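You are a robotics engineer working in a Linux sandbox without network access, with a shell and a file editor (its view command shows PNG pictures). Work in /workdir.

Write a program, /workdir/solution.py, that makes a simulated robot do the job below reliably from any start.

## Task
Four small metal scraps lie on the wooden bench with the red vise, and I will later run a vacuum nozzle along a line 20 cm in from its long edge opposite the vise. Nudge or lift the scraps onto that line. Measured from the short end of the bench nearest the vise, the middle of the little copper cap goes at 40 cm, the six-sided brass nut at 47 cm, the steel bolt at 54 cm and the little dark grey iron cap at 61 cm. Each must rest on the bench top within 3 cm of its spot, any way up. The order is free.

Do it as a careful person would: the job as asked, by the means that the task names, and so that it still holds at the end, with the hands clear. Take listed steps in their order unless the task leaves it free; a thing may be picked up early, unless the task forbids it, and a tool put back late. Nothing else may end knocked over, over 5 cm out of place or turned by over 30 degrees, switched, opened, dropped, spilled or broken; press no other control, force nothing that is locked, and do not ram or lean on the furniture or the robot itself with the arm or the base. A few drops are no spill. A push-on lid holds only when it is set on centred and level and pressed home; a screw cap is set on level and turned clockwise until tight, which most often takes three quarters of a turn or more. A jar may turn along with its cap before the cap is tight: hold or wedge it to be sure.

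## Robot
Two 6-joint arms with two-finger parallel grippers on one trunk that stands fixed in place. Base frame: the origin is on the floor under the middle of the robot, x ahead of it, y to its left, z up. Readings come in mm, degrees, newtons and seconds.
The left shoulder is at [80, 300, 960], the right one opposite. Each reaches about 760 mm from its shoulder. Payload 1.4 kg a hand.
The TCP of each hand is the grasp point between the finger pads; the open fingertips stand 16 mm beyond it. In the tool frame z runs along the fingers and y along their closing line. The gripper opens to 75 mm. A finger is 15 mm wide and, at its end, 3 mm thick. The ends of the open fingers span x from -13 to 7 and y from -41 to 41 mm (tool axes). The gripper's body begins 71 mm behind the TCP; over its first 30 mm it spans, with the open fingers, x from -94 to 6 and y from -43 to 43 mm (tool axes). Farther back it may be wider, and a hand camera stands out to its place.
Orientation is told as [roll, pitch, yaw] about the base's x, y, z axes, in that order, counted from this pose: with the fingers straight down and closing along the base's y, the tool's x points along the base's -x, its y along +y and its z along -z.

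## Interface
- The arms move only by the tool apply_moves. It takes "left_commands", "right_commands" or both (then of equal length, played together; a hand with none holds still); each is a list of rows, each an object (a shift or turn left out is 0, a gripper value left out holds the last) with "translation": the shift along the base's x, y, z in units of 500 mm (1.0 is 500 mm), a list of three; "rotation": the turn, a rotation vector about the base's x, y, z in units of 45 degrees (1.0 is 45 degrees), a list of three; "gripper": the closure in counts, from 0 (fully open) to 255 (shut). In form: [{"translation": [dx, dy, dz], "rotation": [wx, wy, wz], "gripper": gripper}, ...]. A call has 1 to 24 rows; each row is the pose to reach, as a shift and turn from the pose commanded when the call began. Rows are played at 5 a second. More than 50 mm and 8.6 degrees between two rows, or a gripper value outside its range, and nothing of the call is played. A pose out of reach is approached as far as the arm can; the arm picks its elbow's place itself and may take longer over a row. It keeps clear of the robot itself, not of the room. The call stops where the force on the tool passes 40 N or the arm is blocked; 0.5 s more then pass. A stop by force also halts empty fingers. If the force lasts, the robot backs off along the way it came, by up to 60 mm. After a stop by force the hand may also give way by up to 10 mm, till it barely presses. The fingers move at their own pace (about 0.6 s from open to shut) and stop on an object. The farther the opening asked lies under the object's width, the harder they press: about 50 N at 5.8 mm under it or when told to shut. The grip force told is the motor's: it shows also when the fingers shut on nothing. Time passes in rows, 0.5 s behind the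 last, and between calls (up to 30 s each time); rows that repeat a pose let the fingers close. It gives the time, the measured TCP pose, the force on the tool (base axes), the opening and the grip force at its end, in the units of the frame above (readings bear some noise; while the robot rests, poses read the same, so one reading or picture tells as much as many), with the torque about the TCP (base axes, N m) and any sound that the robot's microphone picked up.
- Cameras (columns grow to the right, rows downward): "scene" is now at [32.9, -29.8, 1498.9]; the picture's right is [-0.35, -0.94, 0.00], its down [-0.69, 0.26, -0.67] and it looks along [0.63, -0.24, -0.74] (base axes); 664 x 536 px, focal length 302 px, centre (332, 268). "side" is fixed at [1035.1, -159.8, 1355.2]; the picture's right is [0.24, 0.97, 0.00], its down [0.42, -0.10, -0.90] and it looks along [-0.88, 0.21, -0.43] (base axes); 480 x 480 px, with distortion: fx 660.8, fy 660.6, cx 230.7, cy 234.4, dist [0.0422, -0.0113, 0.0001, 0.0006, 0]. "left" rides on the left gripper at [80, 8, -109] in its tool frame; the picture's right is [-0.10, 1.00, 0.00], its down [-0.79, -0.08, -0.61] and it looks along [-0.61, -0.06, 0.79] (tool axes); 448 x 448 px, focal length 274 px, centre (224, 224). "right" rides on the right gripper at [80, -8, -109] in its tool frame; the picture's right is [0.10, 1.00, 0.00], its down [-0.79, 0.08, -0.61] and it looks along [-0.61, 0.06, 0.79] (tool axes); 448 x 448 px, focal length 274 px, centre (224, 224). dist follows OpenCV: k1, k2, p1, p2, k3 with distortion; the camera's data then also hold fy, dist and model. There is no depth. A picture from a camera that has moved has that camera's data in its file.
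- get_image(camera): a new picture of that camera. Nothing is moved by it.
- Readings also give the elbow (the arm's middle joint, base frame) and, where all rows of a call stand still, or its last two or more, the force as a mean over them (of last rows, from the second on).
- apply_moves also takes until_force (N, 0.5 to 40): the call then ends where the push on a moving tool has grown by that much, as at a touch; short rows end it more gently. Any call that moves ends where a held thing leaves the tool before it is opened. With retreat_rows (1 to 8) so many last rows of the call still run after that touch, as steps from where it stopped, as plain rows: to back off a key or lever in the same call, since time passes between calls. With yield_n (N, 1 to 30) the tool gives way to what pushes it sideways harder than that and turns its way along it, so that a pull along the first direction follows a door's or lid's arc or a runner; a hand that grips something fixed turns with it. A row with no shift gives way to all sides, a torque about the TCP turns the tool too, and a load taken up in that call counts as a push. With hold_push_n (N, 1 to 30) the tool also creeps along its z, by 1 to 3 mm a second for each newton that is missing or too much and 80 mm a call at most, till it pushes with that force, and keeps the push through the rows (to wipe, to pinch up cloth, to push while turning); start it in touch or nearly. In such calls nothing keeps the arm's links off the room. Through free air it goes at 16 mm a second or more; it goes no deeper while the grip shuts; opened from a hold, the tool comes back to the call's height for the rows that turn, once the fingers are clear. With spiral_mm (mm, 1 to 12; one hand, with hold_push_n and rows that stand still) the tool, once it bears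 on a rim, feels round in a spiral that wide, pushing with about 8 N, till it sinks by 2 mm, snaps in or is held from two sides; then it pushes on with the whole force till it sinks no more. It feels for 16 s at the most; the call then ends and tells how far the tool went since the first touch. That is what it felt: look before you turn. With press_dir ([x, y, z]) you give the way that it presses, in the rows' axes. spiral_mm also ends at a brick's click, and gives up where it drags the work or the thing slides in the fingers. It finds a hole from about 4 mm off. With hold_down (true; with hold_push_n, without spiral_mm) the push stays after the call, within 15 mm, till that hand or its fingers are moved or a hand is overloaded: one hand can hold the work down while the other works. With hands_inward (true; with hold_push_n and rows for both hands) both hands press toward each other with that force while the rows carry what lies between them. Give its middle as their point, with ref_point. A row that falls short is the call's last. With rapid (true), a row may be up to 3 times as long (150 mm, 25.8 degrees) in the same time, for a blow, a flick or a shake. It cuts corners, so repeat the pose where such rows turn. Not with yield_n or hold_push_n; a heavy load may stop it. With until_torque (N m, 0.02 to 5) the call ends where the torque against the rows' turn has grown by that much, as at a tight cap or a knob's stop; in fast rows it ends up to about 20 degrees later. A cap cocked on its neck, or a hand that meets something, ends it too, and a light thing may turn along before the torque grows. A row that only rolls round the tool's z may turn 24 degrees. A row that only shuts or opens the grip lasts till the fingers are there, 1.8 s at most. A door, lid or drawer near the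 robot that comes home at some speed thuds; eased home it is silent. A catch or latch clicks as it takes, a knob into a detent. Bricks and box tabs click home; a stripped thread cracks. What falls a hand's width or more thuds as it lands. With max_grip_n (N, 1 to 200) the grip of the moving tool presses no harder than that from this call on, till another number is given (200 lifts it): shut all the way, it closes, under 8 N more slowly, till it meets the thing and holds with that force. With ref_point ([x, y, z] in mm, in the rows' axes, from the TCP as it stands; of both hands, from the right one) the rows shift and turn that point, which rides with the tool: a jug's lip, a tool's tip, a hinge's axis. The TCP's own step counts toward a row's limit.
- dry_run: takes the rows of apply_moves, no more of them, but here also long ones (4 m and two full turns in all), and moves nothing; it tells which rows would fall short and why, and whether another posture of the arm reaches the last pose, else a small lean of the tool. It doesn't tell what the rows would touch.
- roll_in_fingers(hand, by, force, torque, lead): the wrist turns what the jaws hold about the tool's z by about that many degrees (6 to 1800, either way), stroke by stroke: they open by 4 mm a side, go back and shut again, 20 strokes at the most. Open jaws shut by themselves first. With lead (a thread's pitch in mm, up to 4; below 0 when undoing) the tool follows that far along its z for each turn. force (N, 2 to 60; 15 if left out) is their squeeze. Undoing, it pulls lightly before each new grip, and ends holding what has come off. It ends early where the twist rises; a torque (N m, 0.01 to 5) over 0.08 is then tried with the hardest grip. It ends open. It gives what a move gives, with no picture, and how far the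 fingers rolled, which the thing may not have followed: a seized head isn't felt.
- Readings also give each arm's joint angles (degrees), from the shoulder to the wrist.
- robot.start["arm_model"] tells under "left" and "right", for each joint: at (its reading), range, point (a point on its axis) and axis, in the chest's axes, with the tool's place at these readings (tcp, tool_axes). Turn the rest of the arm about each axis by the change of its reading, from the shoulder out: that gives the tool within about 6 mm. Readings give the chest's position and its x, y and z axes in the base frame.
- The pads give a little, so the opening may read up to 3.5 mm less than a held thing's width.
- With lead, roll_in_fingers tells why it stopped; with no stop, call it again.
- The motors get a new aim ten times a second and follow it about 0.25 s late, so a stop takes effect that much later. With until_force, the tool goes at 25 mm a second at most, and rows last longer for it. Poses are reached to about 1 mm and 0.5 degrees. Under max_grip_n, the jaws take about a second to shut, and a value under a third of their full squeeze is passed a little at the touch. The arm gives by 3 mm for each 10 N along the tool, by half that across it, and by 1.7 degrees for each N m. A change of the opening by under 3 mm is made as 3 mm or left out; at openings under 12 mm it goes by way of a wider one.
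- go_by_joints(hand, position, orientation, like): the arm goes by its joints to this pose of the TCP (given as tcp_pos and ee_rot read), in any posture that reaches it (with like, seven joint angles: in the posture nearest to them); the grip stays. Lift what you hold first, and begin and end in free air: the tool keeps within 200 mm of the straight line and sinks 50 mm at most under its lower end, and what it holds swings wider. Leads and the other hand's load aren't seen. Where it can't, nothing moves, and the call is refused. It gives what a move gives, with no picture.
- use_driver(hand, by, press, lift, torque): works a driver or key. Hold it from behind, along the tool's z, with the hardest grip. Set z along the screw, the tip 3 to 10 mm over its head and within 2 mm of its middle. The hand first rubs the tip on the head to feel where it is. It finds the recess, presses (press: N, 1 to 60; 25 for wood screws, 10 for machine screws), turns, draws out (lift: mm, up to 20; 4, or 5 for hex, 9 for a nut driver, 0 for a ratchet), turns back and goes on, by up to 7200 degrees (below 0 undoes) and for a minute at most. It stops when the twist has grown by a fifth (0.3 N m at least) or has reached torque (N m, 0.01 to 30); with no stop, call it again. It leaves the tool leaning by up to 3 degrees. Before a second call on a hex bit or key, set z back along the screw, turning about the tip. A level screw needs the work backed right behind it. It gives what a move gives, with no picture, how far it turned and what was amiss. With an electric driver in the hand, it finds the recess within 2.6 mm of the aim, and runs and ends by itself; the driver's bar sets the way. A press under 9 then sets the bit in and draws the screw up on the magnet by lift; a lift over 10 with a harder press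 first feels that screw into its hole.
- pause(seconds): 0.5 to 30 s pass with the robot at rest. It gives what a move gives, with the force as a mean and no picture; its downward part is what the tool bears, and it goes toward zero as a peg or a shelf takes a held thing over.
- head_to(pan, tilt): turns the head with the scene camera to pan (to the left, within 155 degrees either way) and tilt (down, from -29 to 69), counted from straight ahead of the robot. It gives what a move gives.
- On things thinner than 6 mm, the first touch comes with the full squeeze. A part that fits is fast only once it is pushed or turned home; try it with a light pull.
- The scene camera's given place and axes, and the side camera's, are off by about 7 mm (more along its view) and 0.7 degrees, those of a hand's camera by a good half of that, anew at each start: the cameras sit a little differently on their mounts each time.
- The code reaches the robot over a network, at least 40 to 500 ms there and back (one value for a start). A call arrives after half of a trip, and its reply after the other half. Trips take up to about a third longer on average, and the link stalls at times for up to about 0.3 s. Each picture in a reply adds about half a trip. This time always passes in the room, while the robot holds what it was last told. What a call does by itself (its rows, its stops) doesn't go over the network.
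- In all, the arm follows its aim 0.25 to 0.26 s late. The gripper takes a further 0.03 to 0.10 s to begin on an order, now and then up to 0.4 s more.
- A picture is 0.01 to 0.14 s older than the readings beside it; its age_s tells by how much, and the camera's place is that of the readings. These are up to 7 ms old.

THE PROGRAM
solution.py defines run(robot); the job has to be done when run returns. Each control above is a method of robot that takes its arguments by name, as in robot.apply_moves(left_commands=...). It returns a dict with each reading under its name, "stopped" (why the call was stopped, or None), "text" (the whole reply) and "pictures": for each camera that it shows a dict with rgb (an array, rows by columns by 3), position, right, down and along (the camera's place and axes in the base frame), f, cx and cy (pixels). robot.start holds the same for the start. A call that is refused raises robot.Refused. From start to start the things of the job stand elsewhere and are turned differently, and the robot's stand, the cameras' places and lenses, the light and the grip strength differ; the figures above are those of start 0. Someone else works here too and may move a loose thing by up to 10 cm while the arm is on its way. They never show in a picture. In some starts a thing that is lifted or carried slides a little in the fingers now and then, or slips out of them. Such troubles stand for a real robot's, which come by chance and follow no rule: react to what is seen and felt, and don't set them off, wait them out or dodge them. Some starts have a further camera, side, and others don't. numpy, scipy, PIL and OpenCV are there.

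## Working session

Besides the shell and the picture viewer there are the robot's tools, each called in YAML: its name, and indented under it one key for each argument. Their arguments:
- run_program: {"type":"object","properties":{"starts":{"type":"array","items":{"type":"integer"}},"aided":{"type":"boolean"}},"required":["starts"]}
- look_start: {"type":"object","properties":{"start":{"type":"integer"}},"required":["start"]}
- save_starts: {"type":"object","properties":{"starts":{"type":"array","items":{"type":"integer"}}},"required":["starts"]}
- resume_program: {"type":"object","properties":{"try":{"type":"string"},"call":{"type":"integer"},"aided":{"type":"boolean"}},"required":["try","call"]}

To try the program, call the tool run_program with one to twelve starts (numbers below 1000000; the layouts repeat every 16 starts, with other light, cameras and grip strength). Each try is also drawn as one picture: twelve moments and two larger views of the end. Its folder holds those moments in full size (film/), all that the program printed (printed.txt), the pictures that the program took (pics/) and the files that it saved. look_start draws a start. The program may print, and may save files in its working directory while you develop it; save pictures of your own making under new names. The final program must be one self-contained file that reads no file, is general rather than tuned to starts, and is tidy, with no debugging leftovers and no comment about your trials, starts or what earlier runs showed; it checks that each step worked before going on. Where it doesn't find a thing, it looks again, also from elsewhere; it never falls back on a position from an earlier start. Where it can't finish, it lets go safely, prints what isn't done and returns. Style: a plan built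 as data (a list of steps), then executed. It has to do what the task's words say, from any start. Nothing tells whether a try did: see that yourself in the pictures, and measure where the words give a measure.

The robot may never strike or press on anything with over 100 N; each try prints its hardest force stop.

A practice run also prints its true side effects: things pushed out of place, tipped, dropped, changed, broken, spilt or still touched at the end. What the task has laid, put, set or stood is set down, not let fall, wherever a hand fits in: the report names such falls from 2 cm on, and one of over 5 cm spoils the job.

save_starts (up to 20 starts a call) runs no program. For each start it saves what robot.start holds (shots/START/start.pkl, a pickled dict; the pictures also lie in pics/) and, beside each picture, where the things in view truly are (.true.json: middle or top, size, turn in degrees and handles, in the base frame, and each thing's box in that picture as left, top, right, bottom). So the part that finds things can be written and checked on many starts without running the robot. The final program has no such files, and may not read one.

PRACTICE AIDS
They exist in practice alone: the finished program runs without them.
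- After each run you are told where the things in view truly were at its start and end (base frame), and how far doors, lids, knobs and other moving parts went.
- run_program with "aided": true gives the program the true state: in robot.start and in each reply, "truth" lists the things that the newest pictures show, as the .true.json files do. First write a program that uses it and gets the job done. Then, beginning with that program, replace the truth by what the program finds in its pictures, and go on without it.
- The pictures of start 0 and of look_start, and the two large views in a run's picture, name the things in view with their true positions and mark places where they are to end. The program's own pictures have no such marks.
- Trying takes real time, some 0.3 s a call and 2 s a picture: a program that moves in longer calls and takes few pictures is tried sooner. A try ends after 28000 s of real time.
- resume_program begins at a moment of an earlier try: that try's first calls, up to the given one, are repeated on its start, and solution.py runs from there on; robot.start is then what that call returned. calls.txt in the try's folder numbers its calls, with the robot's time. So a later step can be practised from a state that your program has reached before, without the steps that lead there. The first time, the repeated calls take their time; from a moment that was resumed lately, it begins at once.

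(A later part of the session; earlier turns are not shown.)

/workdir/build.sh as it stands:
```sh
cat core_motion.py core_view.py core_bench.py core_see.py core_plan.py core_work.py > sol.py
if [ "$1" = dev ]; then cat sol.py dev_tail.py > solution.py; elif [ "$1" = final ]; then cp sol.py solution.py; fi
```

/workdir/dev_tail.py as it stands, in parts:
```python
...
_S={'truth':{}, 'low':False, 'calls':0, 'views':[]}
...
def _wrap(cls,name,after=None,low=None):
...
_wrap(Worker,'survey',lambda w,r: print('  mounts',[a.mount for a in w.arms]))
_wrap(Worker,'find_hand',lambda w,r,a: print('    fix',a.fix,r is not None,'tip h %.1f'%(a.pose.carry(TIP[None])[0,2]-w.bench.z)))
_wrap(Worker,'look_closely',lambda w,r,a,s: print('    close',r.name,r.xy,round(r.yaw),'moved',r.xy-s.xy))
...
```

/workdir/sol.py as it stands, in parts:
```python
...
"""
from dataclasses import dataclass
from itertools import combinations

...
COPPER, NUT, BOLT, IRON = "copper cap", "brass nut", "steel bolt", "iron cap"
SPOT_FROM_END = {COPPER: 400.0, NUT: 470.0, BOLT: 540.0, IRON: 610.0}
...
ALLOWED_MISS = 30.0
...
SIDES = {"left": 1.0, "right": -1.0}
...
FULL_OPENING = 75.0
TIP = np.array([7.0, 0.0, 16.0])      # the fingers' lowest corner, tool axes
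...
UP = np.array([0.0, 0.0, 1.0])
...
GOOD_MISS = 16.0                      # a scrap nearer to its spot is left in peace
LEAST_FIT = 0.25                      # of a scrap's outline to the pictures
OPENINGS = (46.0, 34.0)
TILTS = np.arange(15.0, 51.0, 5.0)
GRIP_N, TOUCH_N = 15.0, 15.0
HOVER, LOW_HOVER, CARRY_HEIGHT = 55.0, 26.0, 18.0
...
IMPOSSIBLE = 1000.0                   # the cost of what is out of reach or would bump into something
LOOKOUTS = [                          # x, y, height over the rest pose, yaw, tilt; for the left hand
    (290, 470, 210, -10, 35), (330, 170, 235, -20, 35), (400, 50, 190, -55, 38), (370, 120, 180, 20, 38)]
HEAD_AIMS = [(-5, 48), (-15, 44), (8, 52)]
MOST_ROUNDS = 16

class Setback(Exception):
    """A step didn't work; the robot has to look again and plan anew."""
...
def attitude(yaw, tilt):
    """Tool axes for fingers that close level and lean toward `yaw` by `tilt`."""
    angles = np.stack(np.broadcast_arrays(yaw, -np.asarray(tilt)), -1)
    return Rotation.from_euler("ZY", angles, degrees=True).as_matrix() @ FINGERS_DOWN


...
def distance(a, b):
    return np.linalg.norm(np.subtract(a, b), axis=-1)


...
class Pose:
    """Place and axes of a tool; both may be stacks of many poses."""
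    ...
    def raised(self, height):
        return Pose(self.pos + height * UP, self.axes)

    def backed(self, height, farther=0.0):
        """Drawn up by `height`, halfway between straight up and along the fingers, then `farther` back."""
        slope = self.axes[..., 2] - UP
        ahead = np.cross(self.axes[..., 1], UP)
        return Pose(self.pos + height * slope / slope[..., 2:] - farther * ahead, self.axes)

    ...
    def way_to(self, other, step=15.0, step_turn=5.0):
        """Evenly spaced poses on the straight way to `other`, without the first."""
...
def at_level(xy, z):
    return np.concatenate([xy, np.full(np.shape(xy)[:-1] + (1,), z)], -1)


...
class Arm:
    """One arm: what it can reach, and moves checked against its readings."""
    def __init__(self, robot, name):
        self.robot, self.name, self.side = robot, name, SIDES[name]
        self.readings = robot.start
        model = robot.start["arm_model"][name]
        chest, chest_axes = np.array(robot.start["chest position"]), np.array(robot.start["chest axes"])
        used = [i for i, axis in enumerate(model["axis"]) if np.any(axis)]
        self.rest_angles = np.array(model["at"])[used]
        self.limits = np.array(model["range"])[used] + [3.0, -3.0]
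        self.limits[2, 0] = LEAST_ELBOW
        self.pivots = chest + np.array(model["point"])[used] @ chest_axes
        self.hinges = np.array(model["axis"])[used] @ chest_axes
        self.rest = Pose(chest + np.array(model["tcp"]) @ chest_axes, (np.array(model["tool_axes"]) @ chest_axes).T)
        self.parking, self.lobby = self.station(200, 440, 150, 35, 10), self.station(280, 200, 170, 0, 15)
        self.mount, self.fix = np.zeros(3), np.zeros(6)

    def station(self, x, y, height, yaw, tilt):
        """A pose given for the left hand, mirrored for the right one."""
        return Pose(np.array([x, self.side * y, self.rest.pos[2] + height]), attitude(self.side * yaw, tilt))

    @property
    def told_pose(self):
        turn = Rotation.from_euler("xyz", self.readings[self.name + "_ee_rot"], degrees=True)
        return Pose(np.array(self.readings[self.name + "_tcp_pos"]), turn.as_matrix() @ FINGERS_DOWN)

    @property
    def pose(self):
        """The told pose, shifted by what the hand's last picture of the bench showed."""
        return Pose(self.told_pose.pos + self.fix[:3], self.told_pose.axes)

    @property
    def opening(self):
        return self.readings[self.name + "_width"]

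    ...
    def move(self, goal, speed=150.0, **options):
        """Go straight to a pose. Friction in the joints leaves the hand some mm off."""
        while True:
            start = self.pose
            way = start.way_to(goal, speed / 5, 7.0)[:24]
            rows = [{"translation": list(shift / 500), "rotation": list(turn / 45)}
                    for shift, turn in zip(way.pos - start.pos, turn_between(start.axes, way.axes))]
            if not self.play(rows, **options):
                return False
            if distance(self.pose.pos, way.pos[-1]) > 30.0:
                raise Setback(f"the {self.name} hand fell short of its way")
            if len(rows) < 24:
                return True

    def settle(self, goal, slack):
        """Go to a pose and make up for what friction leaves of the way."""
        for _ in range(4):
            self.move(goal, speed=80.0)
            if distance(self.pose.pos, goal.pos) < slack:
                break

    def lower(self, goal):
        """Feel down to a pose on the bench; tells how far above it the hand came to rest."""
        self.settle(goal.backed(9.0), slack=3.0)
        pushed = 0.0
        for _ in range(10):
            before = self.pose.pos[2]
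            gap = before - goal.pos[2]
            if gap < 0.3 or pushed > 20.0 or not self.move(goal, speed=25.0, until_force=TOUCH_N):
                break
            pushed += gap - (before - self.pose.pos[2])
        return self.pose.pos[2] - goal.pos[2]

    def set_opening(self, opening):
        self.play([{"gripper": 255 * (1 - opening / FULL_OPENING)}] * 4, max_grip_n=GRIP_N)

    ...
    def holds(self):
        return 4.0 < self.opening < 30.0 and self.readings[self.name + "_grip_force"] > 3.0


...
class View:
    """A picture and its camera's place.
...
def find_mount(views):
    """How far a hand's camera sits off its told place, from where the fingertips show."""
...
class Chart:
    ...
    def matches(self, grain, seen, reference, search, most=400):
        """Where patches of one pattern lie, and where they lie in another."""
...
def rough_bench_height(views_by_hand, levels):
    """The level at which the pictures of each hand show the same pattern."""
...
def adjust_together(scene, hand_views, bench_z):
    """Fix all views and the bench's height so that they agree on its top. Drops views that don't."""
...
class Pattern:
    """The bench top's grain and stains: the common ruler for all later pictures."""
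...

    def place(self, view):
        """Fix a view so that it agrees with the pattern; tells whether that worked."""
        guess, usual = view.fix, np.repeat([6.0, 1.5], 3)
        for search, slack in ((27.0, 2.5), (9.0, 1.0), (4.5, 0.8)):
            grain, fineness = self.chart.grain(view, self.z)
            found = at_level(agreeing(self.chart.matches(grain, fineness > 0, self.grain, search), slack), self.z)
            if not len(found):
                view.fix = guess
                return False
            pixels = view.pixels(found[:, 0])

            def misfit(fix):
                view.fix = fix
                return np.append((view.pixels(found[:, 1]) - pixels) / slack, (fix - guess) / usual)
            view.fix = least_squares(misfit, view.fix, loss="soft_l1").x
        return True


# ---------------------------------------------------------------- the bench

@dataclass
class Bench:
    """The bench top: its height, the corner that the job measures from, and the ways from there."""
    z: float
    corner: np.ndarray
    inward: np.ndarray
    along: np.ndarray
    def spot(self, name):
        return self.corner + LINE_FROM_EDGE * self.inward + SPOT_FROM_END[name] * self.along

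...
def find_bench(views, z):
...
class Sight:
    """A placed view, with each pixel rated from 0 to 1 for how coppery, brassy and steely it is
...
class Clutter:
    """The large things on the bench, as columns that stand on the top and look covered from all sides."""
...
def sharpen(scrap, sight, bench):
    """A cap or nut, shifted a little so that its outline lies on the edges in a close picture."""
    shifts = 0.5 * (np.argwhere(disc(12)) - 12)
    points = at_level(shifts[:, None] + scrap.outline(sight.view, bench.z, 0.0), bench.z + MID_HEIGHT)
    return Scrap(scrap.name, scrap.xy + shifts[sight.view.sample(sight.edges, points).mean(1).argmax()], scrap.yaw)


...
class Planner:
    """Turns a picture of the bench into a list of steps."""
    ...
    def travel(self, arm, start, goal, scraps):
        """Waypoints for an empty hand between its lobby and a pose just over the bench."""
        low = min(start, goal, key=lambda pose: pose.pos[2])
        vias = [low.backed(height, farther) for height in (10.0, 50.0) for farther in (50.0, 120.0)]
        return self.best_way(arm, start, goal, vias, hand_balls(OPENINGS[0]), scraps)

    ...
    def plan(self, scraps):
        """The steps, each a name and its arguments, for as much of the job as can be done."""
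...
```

```bash
cd /workdir && python - <<'E'
s=open('core_motion.py').read()
a=s.index('    def lower('); b=s.index('    def set_opening')
s=s[:a]+'''    def lower(self, goal):
        """Feel down to a pose on the bench; tells how far above it the hand came to rest."""
        self.settle(goal.backed(9.0), slack=3.0)
        unspent = 0.0
        for _ in range(8):
            free = self.move(goal, speed=25.0, until_force=TOUCH_N)
            gap = self.pose.pos[2] - goal.pos[2]
            unspent += gap if free else 12.0
            if unspent > 20.0 or (gap < 2.0 and distance(self.pose.pos[:2], goal.pos[:2]) < 2.5):
                break
        return gap

'''+s[b:]
s=s.replace("way.pos[-1]) > 30.0","way.pos[-1]) > 45.0")
s=s.replace('''        return 4.0 < self.opening < 30.0 and self.readings[self.name + "_grip_force"] > 3.0''','''        return self.opening > 4.0 and self.readings[self.name + "_grip_force"] > 3.0''')
s=s.replace('''    @property
    def opening(self):''','''    @property
    def tip_z(self):
        return self.pose.carry(TIP[None])[0, 2]

    @property
    def opening(self):''')
open('core_motion.py','w').write(s)

s=open('core_view.py').read()
a=s.index('    def place(self, view):')
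s=s[:a]+'''    def place(self, view):
        """Fix a view so that it agrees with the pattern, starting at or near its present fix;
        tells whether that worked."""
        guess = view.fix
        for rise, nod in ((0, 0), (-6, 2), (6, -2), (-12, 0), (12, 0), (0, 3), (0, -3)):
            view.fix = guess + np.append(rise * UP, nod * view.told_axes[:, 0])
            if self.converge(view) and np.all(np.abs(view.fix - guess) < np.repeat([30.0, 7.0], 3)):
                return True
        view.fix = guess
        return False

    def converge(self, view):
        guess, usual = view.fix, np.repeat([6.0, 1.5], 3)
        for search, slack in ((27.0, 2.5), (9.0, 1.0), (4.5, 0.8)):
            grain, fineness = self.chart.grain(view, self.z)
            found = at_level(agreeing(self.chart.matches(grain, fineness > 0, self.grain, search), slack), self.z)
            if not len(found):
                return False
            pixels = view.pixels(found[:, 0])

            def misfit(fix):
                view.fix = fix
                return np.append((view.pixels(found[:, 1]) - pixels) / slack, (fix - guess) / usual)
            view.fix = least_squares(misfit, view.fix, loss="soft_l1").x
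        return True
'''
open('core_view.py','w').write(s)
E
cat > core_work.py <<'E'


# ---------------------------------------------------------------- working

class Worker:
    """Looks at the bench and carries out the steps of a plan. A step that fails raises Setback."""

    def __init__(self, robot):
        self.robot = robot
        self.arms = [Arm(robot, name) for name in SIDES]
        self.bench = self.pattern = self.planner = None
        self.scraps, self.failed_picks = {}, []
        self.surveys = 0
        self.surveyed = None     # the views of the last survey: the head's, and a list for each hand
        self.busy_arm = None     # the arm that is down at the bench, if one is
        self.fresh = False       # whether no hand has gone down since the scraps were last looked for

    # Looking.

    def hand_view(self, arm):
        view = View(self.robot.get_image(camera=arm.name)["pictures"][arm.name], arm.told_pose, arm.opening)
        view.mount, view.fix = arm.mount, arm.fix
        return view

    def tour(self, lookouts):
        """A view from the head, and for each hand its views from the lookouts."""
        pan, tilt, shift = VANTAGES[(self.surveys - 1) % len(VANTAGES)]
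        self.robot.head_to(pan=pan, tilt=tilt)
        scene = View(self.robot.get_image(camera="scene")["pictures"]["scene"])
        by_hand = []
        for arm in self.arms:
            arm.set_opening(FULL_OPENING)
            by_hand.append([])
            for x, y, *rest in lookouts:
                arm.move(arm.station(x, y + shift, *rest))
                by_hand[-1].append(self.hand_view(arm))
            arm.park()
        return scene, by_hand

    def survey(self):
        """Look from a new set of places, and measure the cameras, the bench and what stands on it."""
        self.surveys += 1
        self.surveyed = None
        scene, by_hand = self.tour(LOOKOUTS)
        for arm, views in zip(self.arms, by_hand):
            arm.mount = find_mount(views)
            for view in views:
                view.mount = arm.mount
        rough_z = rough_bench_height(by_hand, self.arms[0].rest.pos[2] + np.arange(-150.0, 120.0, 10.0))
        bench_z, hand_views = adjust_together(scene, sum(by_hand, []), rough_z)
        views = [scene] + hand_views
        self.bench, self.pattern = find_bench(views, bench_z), Pattern(views, bench_z)
        self.surveyed = scene, by_hand
        for arm, own in zip(self.arms, by_hand):
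            arm.usual_fix = np.mean([view.fix for view in own], axis=0)
        self.take_stock(views)

    def glance(self):
        """Look again from some of the places of the last survey."""
        scene, by_hand = self.tour(LOOKOUTS[:2])
        scene.fix = self.surveyed[0].fix
        for views, earlier_views in zip(by_hand, self.surveyed[1]):
            for view, earlier in zip(views, earlier_views):
                view.fix = earlier.fix
        if self.pattern.place(scene):
            self.take_stock([scene] + [view for view in sum(by_hand, []) if self.pattern.place(view)])

    def take_stock(self, views):
        sights = [Sight(view, self.bench) for view in views]
        clutter = Clutter(sights, self.bench)
        self.planner = Planner(self.arms, self.bench, clutter, self.failed_picks)
        self.scraps, self.fresh = find_scraps(sights, self.bench, clutter), True

    def look_around(self):
        """Find the scraps; where one is missing, look again from more and other places."""
        self.fresh = False
        if self.surveyed:
            self.glance()
        for _ in VANTAGES:
            if self.fresh and len(self.scraps) == len(SPOT_FROM_END):
                break
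            self.survey()

    def find_hand(self, arm):
        """Take a picture and learn from it where the hand really is; tells whether that worked."""
        view = self.hand_view(arm)
        placed = self.pattern.place(view)
        arm.fix = view.fix
        return view, placed

    def look_closely(self, view, scrap):
        """Where exactly a scrap lies that is expected under the hand."""
        sight = Sight(view, self.bench)
        fit, found = fit_scrap(scrap, [sight], self.bench, 15.0, 1.5, np.arange(-20.0, 21.0, 5.0))
        if fit < LEAST_CLOSE_FIT:
            raise Setback(f"the {scrap.name} is no longer where it was")
        return found if scrap.name == BOLT else sharpen(found, sight, self.bench)

    # The steps.

    def raise_hands(self):
        for arm in self.arms:
            arm.move(Pose(arm.pose.pos + 150 * UP, attitude(0, 10)))
            arm.move(arm.parking)

    def approach(self, pick):
        arm = pick.arm
        self.failed_picks.append(pick)
        cost, way = self.planner.travel(arm, arm.lobby, pick.pose(self.bench).backed(HOVER), self.scraps.values())
        if cost >= IMPOSSIBLE:
            raise Setback(f"the {arm.name} hand has no clear way down")
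        arm.set_opening(pick.opening)
        arm.move(arm.lobby)
        self.busy_arm, self.fresh, arm.fix = arm, False, arm.usual_fix
        for pose in way:
            arm.move(pose)

    def aim(self, scrap, pick):
        """Close in until two pictures in a row agree on the scrap's place; gives the pose to take it."""
        arm = pick.arm
        view, placed = self.find_hand(arm)
        if not placed:
            raise Setback(f"the {arm.name} hand's picture doesn't fit the bench")
        scrap = self.look_closely(view, scrap)
        for _ in range(3):
            arm.settle(replace(pick, xy=scrap.xy).pose(self.bench).backed(LOW_HOVER), slack=5.0)
            earlier, scrap = scrap, self.look_closely(self.find_hand(arm)[0], scrap)
            if distance(earlier.xy, scrap.xy) < 6.0:
                return replace(pick, xy=scrap.xy).pose(self.bench)
        raise Setback(f"the {scrap.name} doesn't lie still")

    def take(self, scrap, pick):
        arm, goal = pick.arm, self.aim(scrap, pick)
        if arm.lower(goal) > 6.0 or distance(arm.pose.pos[:2], goal.pos[:2]) > 6.0:
            raise Setback(f"the fingers didn't get down around the {scrap.name}")
        arm.set_opening(0.0)
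        if not arm.holds or arm.opening > 30.0:
            raise Setback(f"the fingers didn't close on the {scrap.name}")
        self.failed_picks.pop()

    def carry(self, arm, way):
        """Stay low, so that a scrap that slips has hardly any way to fall."""
        start = arm.pose.raised(CARRY_HEIGHT)
        arm.move(start, speed=80.0)
        for goal in way:
            goal = goal.raised(CARRY_HEIGHT)
            for stop in start.way_to(goal, 70.0, 30.0):
                arm.move(stop, speed=80.0)
                if not arm.holds:
                    raise Setback("a scrap slipped out of the fingers")
                self.find_hand(arm)
            start = goal

    def set_down(self, place):
        arm = place.arm
        if arm.lower(place.pose(self.bench)) > 12.0:
            raise Setback("something is in the way where a scrap is to be set down")
        arm.set_opening(place.opening)
        if arm.holds:
            raise Setback("the fingers didn't open")

    def withdraw(self, arm):
        clear = arm.pose.backed(max(self.bench.z + HOVER - arm.tip_z, 0.0))
        arm.settle(clear, slack=15.0)
        for pose in self.planner.travel(arm, clear, arm.lobby, [])[1]:
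            arm.move(pose)
        self.busy_arm, arm.fix = None, np.zeros(6)
        arm.park()

    def check(self, expected):
        self.look_around()
        for name, scrap in expected.items():
            if name not in self.scraps or distance(self.scraps[name].xy, scrap.xy) > 10.0:
                raise Setback(f"the {name} doesn't lie where the plan has it")

    def let_go(self):
        """Set down what a hand holds, and park the hands."""
        arm = self.busy_arm
        if arm:
            if arm.holds:
                arm.lower(arm.pose.raised(self.bench.z - arm.tip_z))
                arm.set_opening(min(arm.opening + 16.0, FULL_OPENING))
            self.withdraw(arm)
        for arm in self.arms:
            arm.park()

    # Running the job.

    def attempt(self, steps):
        """Carry out steps until one fails."""
        try:
            for name, *arguments in steps:
                getattr(self, name)(*arguments)
        except (Setback, self.robot.Refused) as trouble:
            print(f"Setback in the step '{name}': {trouble}.")

    def next_steps(self):
        """The plan from here on; it is empty when the job is done or nothing more can be done."""
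        if not self.fresh:
            return [("let_go",), ("look_around",)]
        steps = self.planner.plan(self.scraps)
        if not steps and self.undone() and self.surveys <= len(VANTAGES):
            return [("survey",)]
        return steps

    def undone(self):
        """What is left of the job, in words."""
        if not self.fresh:
            return ["the scraps' places couldn't be checked"]
        misses = {name: distance(scrap.xy, self.bench.spot(name)) for name, scrap in self.scraps.items()}
        return [f"the {name} is {misses[name]:.0f} mm from its spot" if name in misses else f"the {name} wasn't found"
                for name in SPOT_FROM_END if misses.get(name, np.inf) > ALLOWED_MISS]


def run(robot):
    worker = Worker(robot)
    steps = [("raise_hands",)]
    for _ in range(MOST_PLANS):
        worker.attempt(steps)
        steps = worker.next_steps()
        if not steps:
            break
    worker.attempt([("let_go",)])
    undone = worker.undone()
    print("Not done: " + "; ".join(undone) + "." if undone else "All four scraps lie on their spots.")
E
python - <<'E'
s=open('/workdir/core_motion.py').read()
s=s.replace("import dataclass\n","import dataclass, replace\n")
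s=s.replace("HEAD_AIMS = [(-5, 48), (-15, 44), (8, 52)]\nMOST_ROUNDS = 16","VANTAGES = [                          # the head's pan and tilt, and the lookouts' shift outward\n    (-5, 48, 0), (-12, 45, 30), (3, 51, -25)]\nMOST_PLANS = 30")
s=s.replace("LEAST_FIT = 0.25                      # of a scrap's outline to the pictures","LEAST_FIT = 0.25                      # of a scrap's outline to the pictures\nLEAST_CLOSE_FIT = 0.4")
s=s.replace("        self.mount, self.fix = np.zeros(3), np.zeros(6)\n","        self.mount, self.fix, self.usual_fix = np.zeros(3), np.zeros(6), np.zeros(6)  # see View\n")
s=s.replace("    def lower(self",'''    def park(self):
        if distance(self.pose.pos, self.parking.pos) > 40.0:
            self.move(self.lobby)
            self.move(self.parking)

    def lower(self''')
open('/workdir/core_motion.py','w').write(s)
s=open('/workdir/dev_tail.py').read()
s=s[:s.index("_wrap(Worker,'find_hand'")]+'''def _fh(w,r,a):
    print('    fix',a.fix,r[1],_S.get('n'),'tip h %.1f'%(a.tip_z-w.bench.z))
    if not r[1]:
        _S['calls']+=1; _pickle.dump((r[0].__dict__|{'hand':r[0].hand.__dict__},w.pattern.grain.astype(np.float16),w.pattern.z),open('unplaced%d.pkl'%_S['calls'],'wb'))
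_wrap(Worker,'find_hand',_fh)
_ag=agreeing
def agreeing(f,s):
    r=_ag(f,s); _S['n']=len(r); return r
_fs=fit_scrap
def fit_scrap(g,sights,b,reach,step,turns):
    r=_fs(g,sights,b,reach,step,turns); _S['fit']=r[0]; _S.setdefault('fits',[]).append(r); return r
_fi=find_scraps
def find_scraps(*a):
    _S['fits']=[]; R=_fi(*a)
    print('  fits',{n[:6]:(round(max([0]+[float(f) for f,s in _S['fits'] if s is R.get(n)]),2),round(max([0]+[float(f) for f,s in _S['fits'] if s.name==n and all(distance(s.xy,o.xy)>20 for o in R.values())]),2)) for n in SPOT_FROM_END})
    return R
_wrap(Worker,'look_closely',lambda w,r,a,s: print('    close',r.name,r.xy,round(r.yaw),'moved',r.xy-s.xy,'fit %.2f'%_S['fit']))
_wrap(Arm,'lower',lambda a,r,g: print('    lowered %.1f'%r,'xy err',a.pose.pos[:2]-g.pos[:2]),low=True)
_wrap(Arm,'set_opening',lambda a,r,o: print('    opening',o,a.opening,a.readings[a.name+'_grip_force'],np.array(a.readings[a.name+'_contact_force'])) if o<60 else 0)
def _step(name):
    f=getattr(Worker,name)
    def g(self,*a):
        _S['w']=self
        d=[(x.arm.name,x.xy,round(x.yaw),float(x.tilt),x.opening,round(float(x.cost),1)) for x in a if isinstance(x,Stance)] if name in('approach','set_down') else a[0].name if name=='take' else ''
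        print('STEP',name,d,'t=%.0f'%max(x.readings['time_s'] for x in self.arms))
        try: return f(self,*a)
        except Setback: print('    last fit %.2f'%_S.get('fit',0)); raise
    setattr(Worker,name,g)
for _n in ('raise_hands','approach','take','carry','set_down','withdraw','check','let_go'): _step(_n)
_run=run
def run(robot):
    import io, contextlib
    buf=io.StringIO()
    try:
        with contextlib.redirect_stdout(buf): _run(robot)
    finally:
        open('log.txt','w').write(buf.getvalue())
        print('\\n'.join(l[:160] for l in buf.getvalue().split('\\n') if l.startswith(('Setback','Not done','All four'))))
'''
open('/workdir/dev_tail.py','w').write(s)
E
sh build.sh dev; python -c "import solution"; python -m pyflakes sol.py
```

```text
python3.13: No module named pyflakes
```

run_program:
  starts: [127,37,110,10,1,75]

```text
start 127: the program ran to its end; ended at 555 s after 289 calls; force stops 0; side effects: none; picture: runs/008_start127/film.png
truly, at the start (base frame, mm): copper end cap middle [585.0, -16.0, 908.0], turned 94.0 degrees; island bench top top [925.0, 500.0, 900.0], turned 90.0 degrees; flare nut middle [486.0, 45.0, 909.0], turned -60.0 degrees; ten millimeter bolt middle [643.0, 169.0, 908.0], turned 120.0 degrees; iron end cap middle [498.0, 312.0, 908.0], turned -42.0 degrees; oil measuring jug middle [635.0, -252.0, 965.0], turned 130.0 degrees; greasy sprocket middle [700.0, 350.0, 910.0], turned 90.0 degrees; greasy pulley middle [750.0, 510.0, 916.0], turned 90.0 degrees
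truly, at the end (base frame, mm): copper end cap middle [652.0, -44.0, 908.0], turned 24.0 degrees; island bench top top [925.0, 500.0, 900.0], turned 90.0 degrees; flare nut middle [646.0, 31.0, 909.0], turned -52.0 degrees; ten millimeter bolt middle [656.0, 97.0, 908.0], turned 163.0 degrees; iron end cap middle [652.0, 169.0, 908.0], turned -56.0 degrees
truly, parts that move: idler arm bearing slides from 0 (shut) to 10 (open) mm: 0 at the start, 0 to 0 on the way, 0 at the end; v blocks drawer slides from 0 (shut) to 265 (open) mm: 0 at the start, 0 to 0 on the way, 0 at the end; squares drawer slides from 0 (shut) to 265 (open) mm: 0 at the start, 0 to 0 on the way, 0 at the end
Setback in the step 'take': the copper cap is no longer where it was.
Setback in the step 'take': the copper cap is no longer where it was.
Setback in the step 'take': the copper cap is no longer where it was.
All four scraps lie on their spots.

start 37: the program ran to its end; ended at 382 s after 250 calls; force stops 0; side effects: none; picture: runs/008_start37/film.png
truly, at the start (base frame, mm): copper end cap middle [454.0, -79.0, 908.0], turned -94.0 degrees; island bench top top [875.0, 450.0, 900.0], turned 90.0 degrees; flare nut middle [434.0, -38.0, 909.0], turned -80.0 degrees; ten millimeter bolt middle [460.0, 166.0, 908.0], turned 120.0 degrees; iron end cap middle [504.0, 267.0, 908.0], turned 4.0 degrees; oil measuring jug middle [585.0, -302.0, 965.0], turned 130.0 degrees; greasy sprocket middle [650.0, 300.0, 910.0], turned 90.0 degrees; greasy pulley middle [700.0, 460.0, 916.0], turned 90.0 degrees
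truly, at the end (base frame, mm): copper end cap middle [605.0, -96.0, 908.0], turned -162.0 degrees; island bench top top [875.0, 450.0, 900.0], turned 90.0 degrees; flare nut middle [601.0, -30.0, 909.0], turned -92.0 degrees; ten millimeter bolt middle [598.0, 44.0, 908.0], turned 157.0 degrees; iron end cap middle [600.0, 112.0, 908.0], turned -12.0 degrees; oil measuring jug middle [585.0, -302.0, 965.0], turned 130.0 degrees
truly, parts that move: idler arm bearing slides from 0 (shut) to 10 (open) mm: 0 at the start, 0 to 0 on the way, 0 at the end; v blocks drawer slides from 0 (shut) to 265 (open) mm: 0 at the start, 0 to 0 on the way, 0 at the end; squares drawer slides from 0 (shut) to 265 (open) mm: 0 at the start, 0 to 0 on the way, 0 at the end
Setback in the step 'take': the brass nut is no longer where it was.
All four scraps lie on their spots.

start 110: the program ran to its end; ended at 318 s after 223 calls; force stops 0; side effects: none; picture: runs/008_start110/film.png
truly, at the start (base frame, mm): copper end cap middle [419.0, -238.0, 908.0], turned 122.0 degrees; island bench top top [875.0, 450.0, 900.0], turned 90.0 degrees; flare nut middle [505.0, -78.0, 909.0], turned 44.0 degrees; ten millimeter bolt middle [456.0, 18.0, 908.0], turned 120.0 degrees; iron end cap middle [417.0, 164.0, 908.0], turned -144.0 degrees; oil measuring jug middle [585.0, -302.0, 965.0], turned 130.0 degrees; greasy sprocket middle [650.0, 300.0, 910.0], turned 90.0 degrees; greasy pulley middle [700.0, 460.0, 916.0], turned 90.0 degrees
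truly, at the end (base frame, mm): copper end cap middle [601.0, -98.0, 908.0], turned 136.0 degrees; island bench top top [875.0, 450.0, 900.0], turned 90.0 degrees; flare nut middle [596.0, -31.0, 909.0], turned 42.0 degrees; ten millimeter bolt middle [602.0, 39.0, 908.0], turned 153.0 degrees; iron end cap middle [601.0, 109.0, 908.0], turned -141.0 degrees; oil measuring jug middle [585.0, -302.0, 965.0], turned 130.0 degrees
truly, parts that move: idler arm bearing slides from 0 (shut) to 10 (open) mm: 0 at the start, 0 to 0 on the way, 0 at the end; v blocks drawer slides from 0 (shut) to 265 (open) mm: 0 at the start, 0 to 0 on the way, 0 at the end; squares drawer slides from 0 (shut) to 265 (open) mm: 0 at the start, 0 to 0 on the way, 0 at the end
All four scraps lie on their spots.

start 10: the program ran to its end; ended at 503 s after 277 calls; force stops 0; side effects: none; picture: runs/008_start10/film.png
truly, at the start (base frame, mm): copper end cap middle [613.0, -110.0, 908.0], turned 77.0 degrees; island bench top top [925.0, 500.0, 900.0], turned 90.0 degrees; flare nut middle [573.0, 36.0, 909.0], turned 141.0 degrees; ten millimeter bolt middle [664.0, 180.0, 908.0], turned 120.0 degrees; iron end cap middle [683.0, 256.0, 908.0], turned 74.0 degrees; oil measuring jug middle [635.0, -252.0, 965.0], turned 130.0 degrees; greasy sprocket middle [700.0, 350.0, 910.0], turned 90.0 degrees; greasy pulley middle [750.0, 510.0, 916.0], turned 90.0 degrees
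truly, at the end (base frame, mm): copper end cap middle [648.0, -48.0, 908.0], turned 83.0 degrees; island bench top top [925.0, 500.0, 900.0], turned 90.0 degrees; flare nut middle [646.0, 22.0, 909.0], turned 155.0 degrees; ten millimeter bolt middle [668.0, 153.0, 908.0], turned 70.0 degrees; iron end cap middle [683.0, 256.0, 908.0], turned 74.0 degrees
truly, parts that move: idler arm bearing slides from 0 (shut) to 10 (open) mm: 0 at the start, 0 to 0 on the way, 0 at the end; squares drawer slides from 0 (shut) to 265 (open) mm: 0 at the start, 0 to 0 on the way, 0 at the end; v blocks drawer slides from 0 (shut) to 265 (open) mm: 0 at the start, 0 to 0 on the way, 0 at the end
Setback in the step 'carry': the right hand was stopped: stopped in row 3 (right hand): the held thing left the tool; the commanded pose is now the measured one
Setback in the step 'take': the brass nut is no longer where it was.
Setback in the step 'carry': the left hand was stopped: stopped in row 3 (left hand): the held thing left the tool; the commanded pose is now the measured one.
Not done: the steel bolt is 63 mm from its spot; the iron cap is 98 mm from its spot.

start 1: the program ran to its end; ended at 382 s after 211 calls; force stops 0; side effects: none; picture: runs/008_start1/film.png
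truly, at the start (base frame, mm): copper end cap middle [544.0, -229.0, 908.0], turned -49.0 degrees; island bench top top [875.0, 400.0, 900.0], turned 90.0 degrees; flare nut middle [504.0, -118.0, 909.0], turned 126.0 degrees; ten millimeter bolt middle [619.0, 62.0, 908.0], turned 120.0 degrees; iron end cap middle [524.0, 184.0, 908.0], turned -109.0 degrees; oil measuring jug middle [585.0, -352.0, 965.0], turned 130.0 degrees; greasy sprocket middle [650.0, 250.0, 910.0], turned 90.0 degrees; greasy pulley middle [700.0, 410.0, 916.0], turned 90.0 degrees
truly, at the end (base frame, mm): copper end cap middle [602.0, -146.0, 908.0], turned -43.0 degrees; island bench top top [875.0, 400.0, 900.0], turned 90.0 degrees; flare nut middle [594.0, -78.0, 909.0], turned 137.0 degrees; ten millimeter bolt middle [598.0, -7.0, 908.0], turned 150.0 degrees; iron end cap middle [599.0, 60.0, 908.0], turned -116.0 degrees; oil measuring jug middle [585.0, -352.0, 965.0], turned 130.0 degrees
truly, parts that move: squares drawer slides from 0 (shut) to 265 (open) mm: 0 at the start, 0 to 0 on the way, 0 at the end; idler arm bearing slides from 0 (shut) to 10 (open) mm: 0 at the start, 0 to 0 on the way, 0 at the end; v blocks drawer slides from 0 (shut) to 265 (open) mm: 0 at the start, 0 to 0 on the way, 0 at the end
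All four scraps lie on their spots.

start 75: the program ran to its end; ended at 342 s after 219 calls; force stops 0; side effects: none; picture: runs/008_start75/film.png
truly, at the start (base frame, mm): copper end cap middle [490.0, -225.0, 908.0], turned -25.0 degrees; island bench top top [825.0, 400.0, 900.0], turned 90.0 degrees; flare nut middle [390.0, -84.0, 909.0], turned 96.0 degrees; ten millimeter bolt middle [409.0, 82.0, 908.0], turned 120.0 degrees; iron end cap middle [370.0, 168.0, 908.0], turned -16.0 degrees; oil measuring jug middle [535.0, -352.0, 965.0], turned 130.0 degrees; greasy sprocket middle [600.0, 250.0, 910.0], turned 90.0 degrees; greasy pulley middle [650.0, 410.0, 916.0], turned 90.0 degrees
truly, at the end (base frame, mm): copper end cap middle [550.0, -150.0, 908.0], turned -16.0 degrees; island bench top top [825.0, 400.0, 900.0], turned 90.0 degrees; flare nut middle [549.0, -82.0, 909.0], turned 85.0 degrees; ten millimeter bolt middle [545.0, -12.0, 908.0], turned 150.0 degrees; iron end cap middle [549.0, 56.0, 908.0], turned -21.0 degrees; oil measuring jug middle [535.0, -352.0, 965.0], turned 130.0 degrees
truly, parts that move: squares drawer slides from 0 (shut) to 265 (open) mm: 0 at the start, 0 to 0 on the way, 0 at the end; idler arm bearing slides from 0 (shut) to 10 (open) mm: 0 at the start, 0 to 0 on the way, 0 at the end; v blocks drawer slides from 0 (shut) to 265 (open) mm: 0 at the start, 0 to 0 on the way, 0 at the end
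All four scraps lie on their spots.
```

```bash
cd /workdir; grep -v ' cmd ' runs/008_start10/log.txt | cut -c1-230; echo; grep -v ' cmd ' runs/008_start127/log.txt | head -60 | cut -c1-230
```

```text
STEP raise_hands  t=0
STEP let_go  t=8
  fits {'copper': (0.61, 0), 'brass ': (0.74, 0), 'steel ': (0.45, 0.02), 'iron c': (0.54, 0)}
  stock 9 z 894.4 [ 454.  -446.6] {'brass ': (array([578.5,  35.4]), 76), 'copper': (array([ 616.5, -108.6]), 72), 'iron c': (array([686.5, 255.9]), 98), 'steel ': (array([665.5, 180.4]), 88)}
  mounts [array([-0.9, -4.6,  1.4]), array([ 4. ,  0.8, -1.3])]
STEP approach [('right', array([ 616.5, -108.6]), 19, 50.0, 46.0, 1.2)] t=43
    opening 46.0 45.3 0.0 [-1.3  1.1 -0.7]
STEP take copper cap t=66
    fix [-2.3  0.7  0.8  2.4 -1.1  0.4] True 359 tip h 58.2
    close copper cap [ 616.5 -110.1] 0 moved [ 0.  -1.5] fit 0.91
    fix [-2.4  0.3  1.   2.4 -1.2  0.4] True 135 tip h 27.0
    close copper cap [ 616.5 -110.1] 0 moved [0. 0.] fit 0.86
    lowered 1.6 xy err [-1.4 -0.3]
    opening 0.0 19.6 13.3 [-7.  -1.9  0.5]
STEP carry  t=77
    last fit 0.86
Setback in the step 'carry': the right hand was stopped: stopped in row 3 (right hand): the held thing left the tool; the commanded pose is now the measured one.
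STEP let_go  t=80
STEP withdraw  t=80
  fits {'copper': (0.58, 0), 'brass ': (0.64, 0), 'steel ': (0.43, 0.05), 'iron c': (0.53, 0)}
  stock 5 z 894.4 [ 454.  -446.6] {'brass ': (array([578. ,  35.4]), 77), 'copper': (array([647. , -88.6]), 43), 'iron c': (array([686.5, 255.4]), 98), 'steel ': (array([665. , 182.9]), 90)}
STEP approach [('right', array([647. , -88.6]), 20, 50.0, 46.0, 1.2)] t=114
    opening 46.0 46.2 0.1 [-1.6  1.7 -2.6]
STEP take copper cap t=130
    fix [-3.   0.7  0.3  2.4 -1.1  0.4] True 355 tip h 62.4
    close copper cap [645.  -89.6] 0 moved [-2. -1.] fit 0.91
    fix [-2.8  0.5  0.7  2.4 -1.1  0.4] True 72 tip h 24.2
    close copper cap [645.  -89.6] 0 moved [0. 0.] fit 0.81
    lowered 1.3 xy err [2.3 0. ]
    opening 0.0 19.6 14.2 [-0.4 -0.2  0.9]
STEP carry  t=142
    fix [-1.6 -1.3 -0.4  2.4 -1.4  0.2] True 85 tip h 26.0
STEP set_down [('right', array([654. , -46.6]), 23, 50.0, 46.0, 3.2)] t=144
    lowered 0.8 xy err [-0.1  0.4]
    opening 46.0 45.5 0.1 [1.  1.3 2. ]
STEP withdraw  t=150
STEP check  t=158
  fits {'copper': (0.55, 0), 'brass ': (0.65, 0), 'steel ': (0.46, 0.05), 'iron c': (0.53, 0)}
  stock 5 z 894.4 [ 454.  -446.6] {'brass ': (array([578.5,  35.4]), 76), 'copper': (array([653. , -46.6]), 1), 'iron c': (array([686.5, 255.4]), 98), 'steel ': (array([665.5, 179.9]), 87)}
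STEP approach [('left', array([578. ,  35.4]), -27, 50.0, 46.0, 1.2)] t=182
    opening 46.0 45.1 0.2 [-1.1 -2.1 -1.9]
STEP take brass nut t=196
    fix [-4.4 -2.5  5.9 -1.1 -3.1 -1.7] True 336 tip h 58.0
    close brass nut [577.5  35.9] 0 moved [-0.5  0.5] fit 0.86
    fix [-3.8 -1.7  6.2 -1.2 -3.  -1.6] True 58 tip h 25.8
    last fit -0.09
Setback in the step 'take': the brass nut is no longer where it was.
STEP let_go  t=199
STEP withdraw  t=199
  fits {'copper': (0.54, 0), 'brass ': (0.66, 0), 'steel ': (0.45, 0.05), 'iron c': (0.55, 0)}
  stock 5 z 894.4 [ 454.  -446.6] {'brass ': (array([578. ,  35.4]), 77), 'iron c': (array([686.5, 255.4]), 98), 'copper': (array([653. , -46.6]), 1), 'steel ': (array([665. , 181.9]), 89)}
STEP approach [('left', array([578. ,  35.4]), -42, 50.0, 46.0, 1.6)] t=231
    opening 46.0 46.7 0.1 [-1.3 -2.2 -1.6]
STEP take brass nut t=247
    fix [-3.1 -0.5  6.3 -1.  -3.3 -1.6] True 325 tip h 58.0
    close brass nut [578.   35.9] 0 moved [0.  0.5] fit 0.78
    fix [-2.3  2.   6.  -0.7 -3.3 -1.3] True 82 tip h 26.7
    close brass nut [576.5  37.4] 0 moved [-1.5  1.5] fit 0.46
    lowered 1.2 xy err [-0.7  1. ]
    opening 0.0 20.5 15.7 [-2.6  1.4  1.3]
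STEP carry  t=257
    fix [ 0.1  0.7  4.6 -0.6 -3.9 -0.7] True 14 tip h 22.7
    fix [ 0.1  0.7  4.6 -0.6 -3.9 -0.7] False 0 tip h 18.3
STEP set_down [('left', array([654. ,  23.4]), -25, 50.0, 46.0, 5.2)] t=262
    lowered 11.9 xy err [-1.8  1.3]
    opening 46.0 46.5 0.0 [-6.2  3.2 -0.5]
STEP withdraw  t=271
STEP check  t=279
  fits {'copper': (0.55, 0), 'brass ': (0.58, 0), 'steel ': (0.48, 0.06), 'iron c': (0.55, 0)}
  stock 5 z 894.4 [ 454.  -446.6] {'brass ': (array([650.5,  21.4]), 4), 'iron c': (array([686.5, 255.4]), 98), 'copper': (array([653. , -46.6]), 1), 'steel ': (array([665. , 181.4]), 89)}
STEP approach [('left', array([665. , 181.9]), -41, 50.0, 46.0, 6.3)] t=304
    opening 46.0 45.1 0.1 [-1.4 -0.5 -1.5]
STEP take steel bolt t=318
    fix [-2.4  2.1  5.5 -0.2 -3.6 -1.5] True 288 tip h 61.5
    close steel bolt [666.5 178.9] 125 moved [ 1.5 -3. ] fit 0.87
    fix [-1.8  5.   6.1 -0.1 -4.  -1. ] True 61 tip h 26.4
    close steel bolt [669.5 175.9] 125 moved [ 3. -3.] fit 0.70
    lowered 1.4 xy err [ 1.1 -1. ]
    opening 0.0 16.6 13.8 [2.3 0.2 1.9]
STEP carry  t=328
    last fit 0.70
Setback in the step 'carry': the left hand was stopped: stopped in row 3 (left hand): the held thing left the tool; the commanded pose is now the measured one.
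STEP let_go  t=332
STEP withdraw  t=332
  fits {'copper': (0.54, 0), 'brass ': (0.59, 0), 'steel ': (0.41, 0.05), 'iron c': (0.53, 0)}
  stock 5 z 894.4 [ 454.  -446.6] {'brass ': (array([650.5,  21.4]), 4), 'copper': (array([653. , -46.6]), 1), 'iron c': (array([686.5, 255.4]), 98), 'steel ': (array([671.5, 152.9]), 62)}
  fits {'copper': (0.66, 0.02), 'brass ': (0.73, 0), 'steel ': (0.44, 0.03), 'iron c': (0.49, 0)}
  stock 9 z 894.4 [ 454.  -447.9] {'brass ': (array([648.5,  22.1]), 6), 'copper': (array([650.5, -47.9]), 4), 'iron c': (array([686.5, 256.6]), 100), 'steel ': (array([669.5, 151.1]), 61)}
  mounts [array([-0.4, -4.8,  1.1]), array([ 3.9,  0.6, -1.3])]
  fits {'copper': (0.63, 0), 'brass ': (0.73, 0), 'steel ': (0.46, 0.03), 'iron c': (0.55, 0)}
  stock 9 z 894.2 [ 459.1 -446.6] {'brass ': (array([650.3,  22.7]), 6), 'copper': (array([650.8, -45.3]), 6), 'iron c': (array([687.2, 257.5]), 98), 'steel ': (array([669.4, 151.9]), 59)}
  mounts [array([-0.6, -4.7,  0.9]), array([ 3.9,  0.9, -1. ])]
  fits {'copper': (0.62, 0), 'brass ': (0.73, 0), 'steel ': (0.45, 0.03), 'iron c': (0.54, 0)}
  stock 9 z 894.0 [ 454.  -446.2] {'brass ': (array([650.5,  21.8]), 4), 'copper': (array([650.5, -46.2]), 4), 'iron c': (array([686.5, 256.3]), 98), 'steel ': (array([671. , 154.3]), 63)}
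  mounts [array([-0.5, -4.8,  1.4]), array([ 4. ,  0.9, -1.5])]
STEP let_go  t=503
Not done: the steel bolt is 63 mm from its spot; the iron cap is 98 mm from its spot.

STEP raise_hands  t=0
STEP let_go  t=9
  fits {'copper': (0.65, 0), 'brass ': (0.7, 0), 'steel ': (0.5, 0), 'iron c': (0.72, 0)}
  stock 9 z 902.8 [ 447.7 -446.3] {'iron c': (array([497.6, 303.5]), 208), 'brass ': (array([486.7,  39.5]), 164), 'copper': (array([582.4, -19. ]), 73), 'steel ': (array([637.8, 163.7]), 72)}
  mounts [array([-1. ,  0.6,  1.7]), array([-1.2, -2.7, -8.3])]
STEP approach [('right', array([582.4, -19. ]), 28, 50.0, 46.0, 1.2)] t=48
    opening 46.0 44.9 0.0 [-0.2  1.8 -1.4]
STEP take copper cap t=72
    fix [-6.7 -1.1  9.6 -0.4 -2.3 -0.3] True 410 tip h 60.9
    close copper cap [582.4 -21. ] 0 moved [ 0. -2.] fit 0.95
    fix [-8.7 -0.5 10.4 -0.5 -1.9  0.2] True 99 tip h 28.3
    last fit 0.00
Setback in the step 'take': the copper cap is no longer where it was.
STEP let_go  t=74
STEP withdraw  t=74
  fits {'copper': (0.56, 0), 'brass ': (0.52, 0), 'steel ': (0.46, 0.04), 'iron c': (0.71, 0.06)}
  stock 5 z 902.8 [ 447.7 -446.3] {'iron c': (array([497.6, 305.5]), 209), 'copper': (array([492.5,  -8.5]), 162), 'brass ': (array([487.2,  41.6]), 164), 'steel ': (array([637.8, 163.7]), 72)}
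STEP approach [('left', array([637.8, 163.7]), -43, 50.0, 46.0, 3.8)] t=112
    opening 46.0 44.9 0.1 [-0.5 -0.8 -1.5]
STEP take steel bolt t=130
    fix [ -1.9  -3.2 -14.4   0.7   5.4  -0.9] True 313 tip h 54.2
    close steel bolt [639.3 162.2] 125 moved [ 1.5 -1.5] fit 0.76
    fix [ -4.1  -1.2 -15.1   0.8   5.6  -0.7] True 251 tip h 25.3
    close steel bolt [639.3 162.2] 125 moved [0. 0.] fit 0.80
    lowered 1.7 xy err [ 2.1 -0.4]
    opening 0.0 8.7 11.3 [2.  1.  3.1]
STEP carry  t=145
    fix [ -5.5   4.2 -17.6   1.7   5.5  -0.1] True 92 tip h 9.3
    fix [ -5.7   6.2 -20.8   2.3   5.6  -0.9] True 216 tip h 21.9
STEP set_down [('left', array([650.5,  92.7]), -19, 50.0, 46.0, 1.2)] t=150
    lowered 6.6 xy err [ 0.9 -0.4]
    opening 46.0 45.5 0.0 [ 4.4 -1.9  1.3]
STEP withdraw  t=160
STEP check  t=169
  fits {'copper': (0.56, 0), 'brass ': (0.53, 0), 'steel ': (0.41, 0.05), 'iron c': (0.72, 0.05)}
  stock 5 z 902.8 [ 447.7 -446.3] {'iron c': (array([497.6, 303.5]), 208), 'copper': (array([492.5,  -8.5]), 162), 'brass ': (array([484.7,  39.1]), 166), 'steel ': (array([653.5,  89.7]), 4)}
STEP approach [('left', array([497.6, 305.5]), 1, 45.0, 46.0, 1.0)] t=197
    opening 46.0 47.6 0.0 [ 1.  -0.1 -1.1]
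STEP take iron cap t=211
    fix [  1.3  -7.6 -13.2   0.1   5.3  -1. ] True 345 tip h 58.5
    close iron cap [497.6 305. ] 0 moved [ 0.  -0.5] fit 0.98
    fix [  0.8  -8.4 -12.4  -0.1   5.3  -1. ] True 332 tip h 25.5
    close iron cap [497.6 305. ] 0 moved [0. 0.] fit 0.98
    lowered 1.4 xy err [0.1 0.1]
    opening 0.0 21.2 14.8 [0.3 0.3 2.4]
STEP carry  t=220
    fix [  0.5  -3.9 -13.7   0.5   5.5  -0.8] True 321 tip h 26.0
    fix [ -0.5  -1.9 -14.    1.3   5.4  -0.5] True 231 tip h 19.8
    fix [ -7.3   3.5 -17.1   1.7   5.7  -0.5] True 190 tip h 15.9
STEP set_down [('left', array([650.9, 162.7]), -13, 45.0, 46.0, 1.0)] t=229
    lowered 1.7 xy err [ 0.2 -0.4]
    opening 46.0 46.1 0.0 [ 6.5 -1.   7.5]
STEP withdraw  t=236
STEP check  t=246
  fits {'copper': (0.56, 0), 'brass ': (0.53, 0.0), 'steel ': (0.4, 0.05), 'iron c': (0.64, 0.03)}
  stock 5 z 902.8 [ 447.7 -446.3] {'iron c': (array([649.3, 163.2]), 2), 'copper': (array([492.5,  -8.5]), 162), 'brass ': (array([484.7,  41.6]), 166), 'steel ': (array([655. ,  89.7]), 5)}
STEP approach [('right', array([492.5,  -8.5]), 64, 50.0, 46.0, 1.9)] t=275
    opening 46.0 45.2 0.0 [-1.6  1.5 -1.7]
STEP take copper cap t=290
    fix [-4.7 -0.1  8.  -0.5 -3.  -0.3] True 173 tip h 59.4
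```

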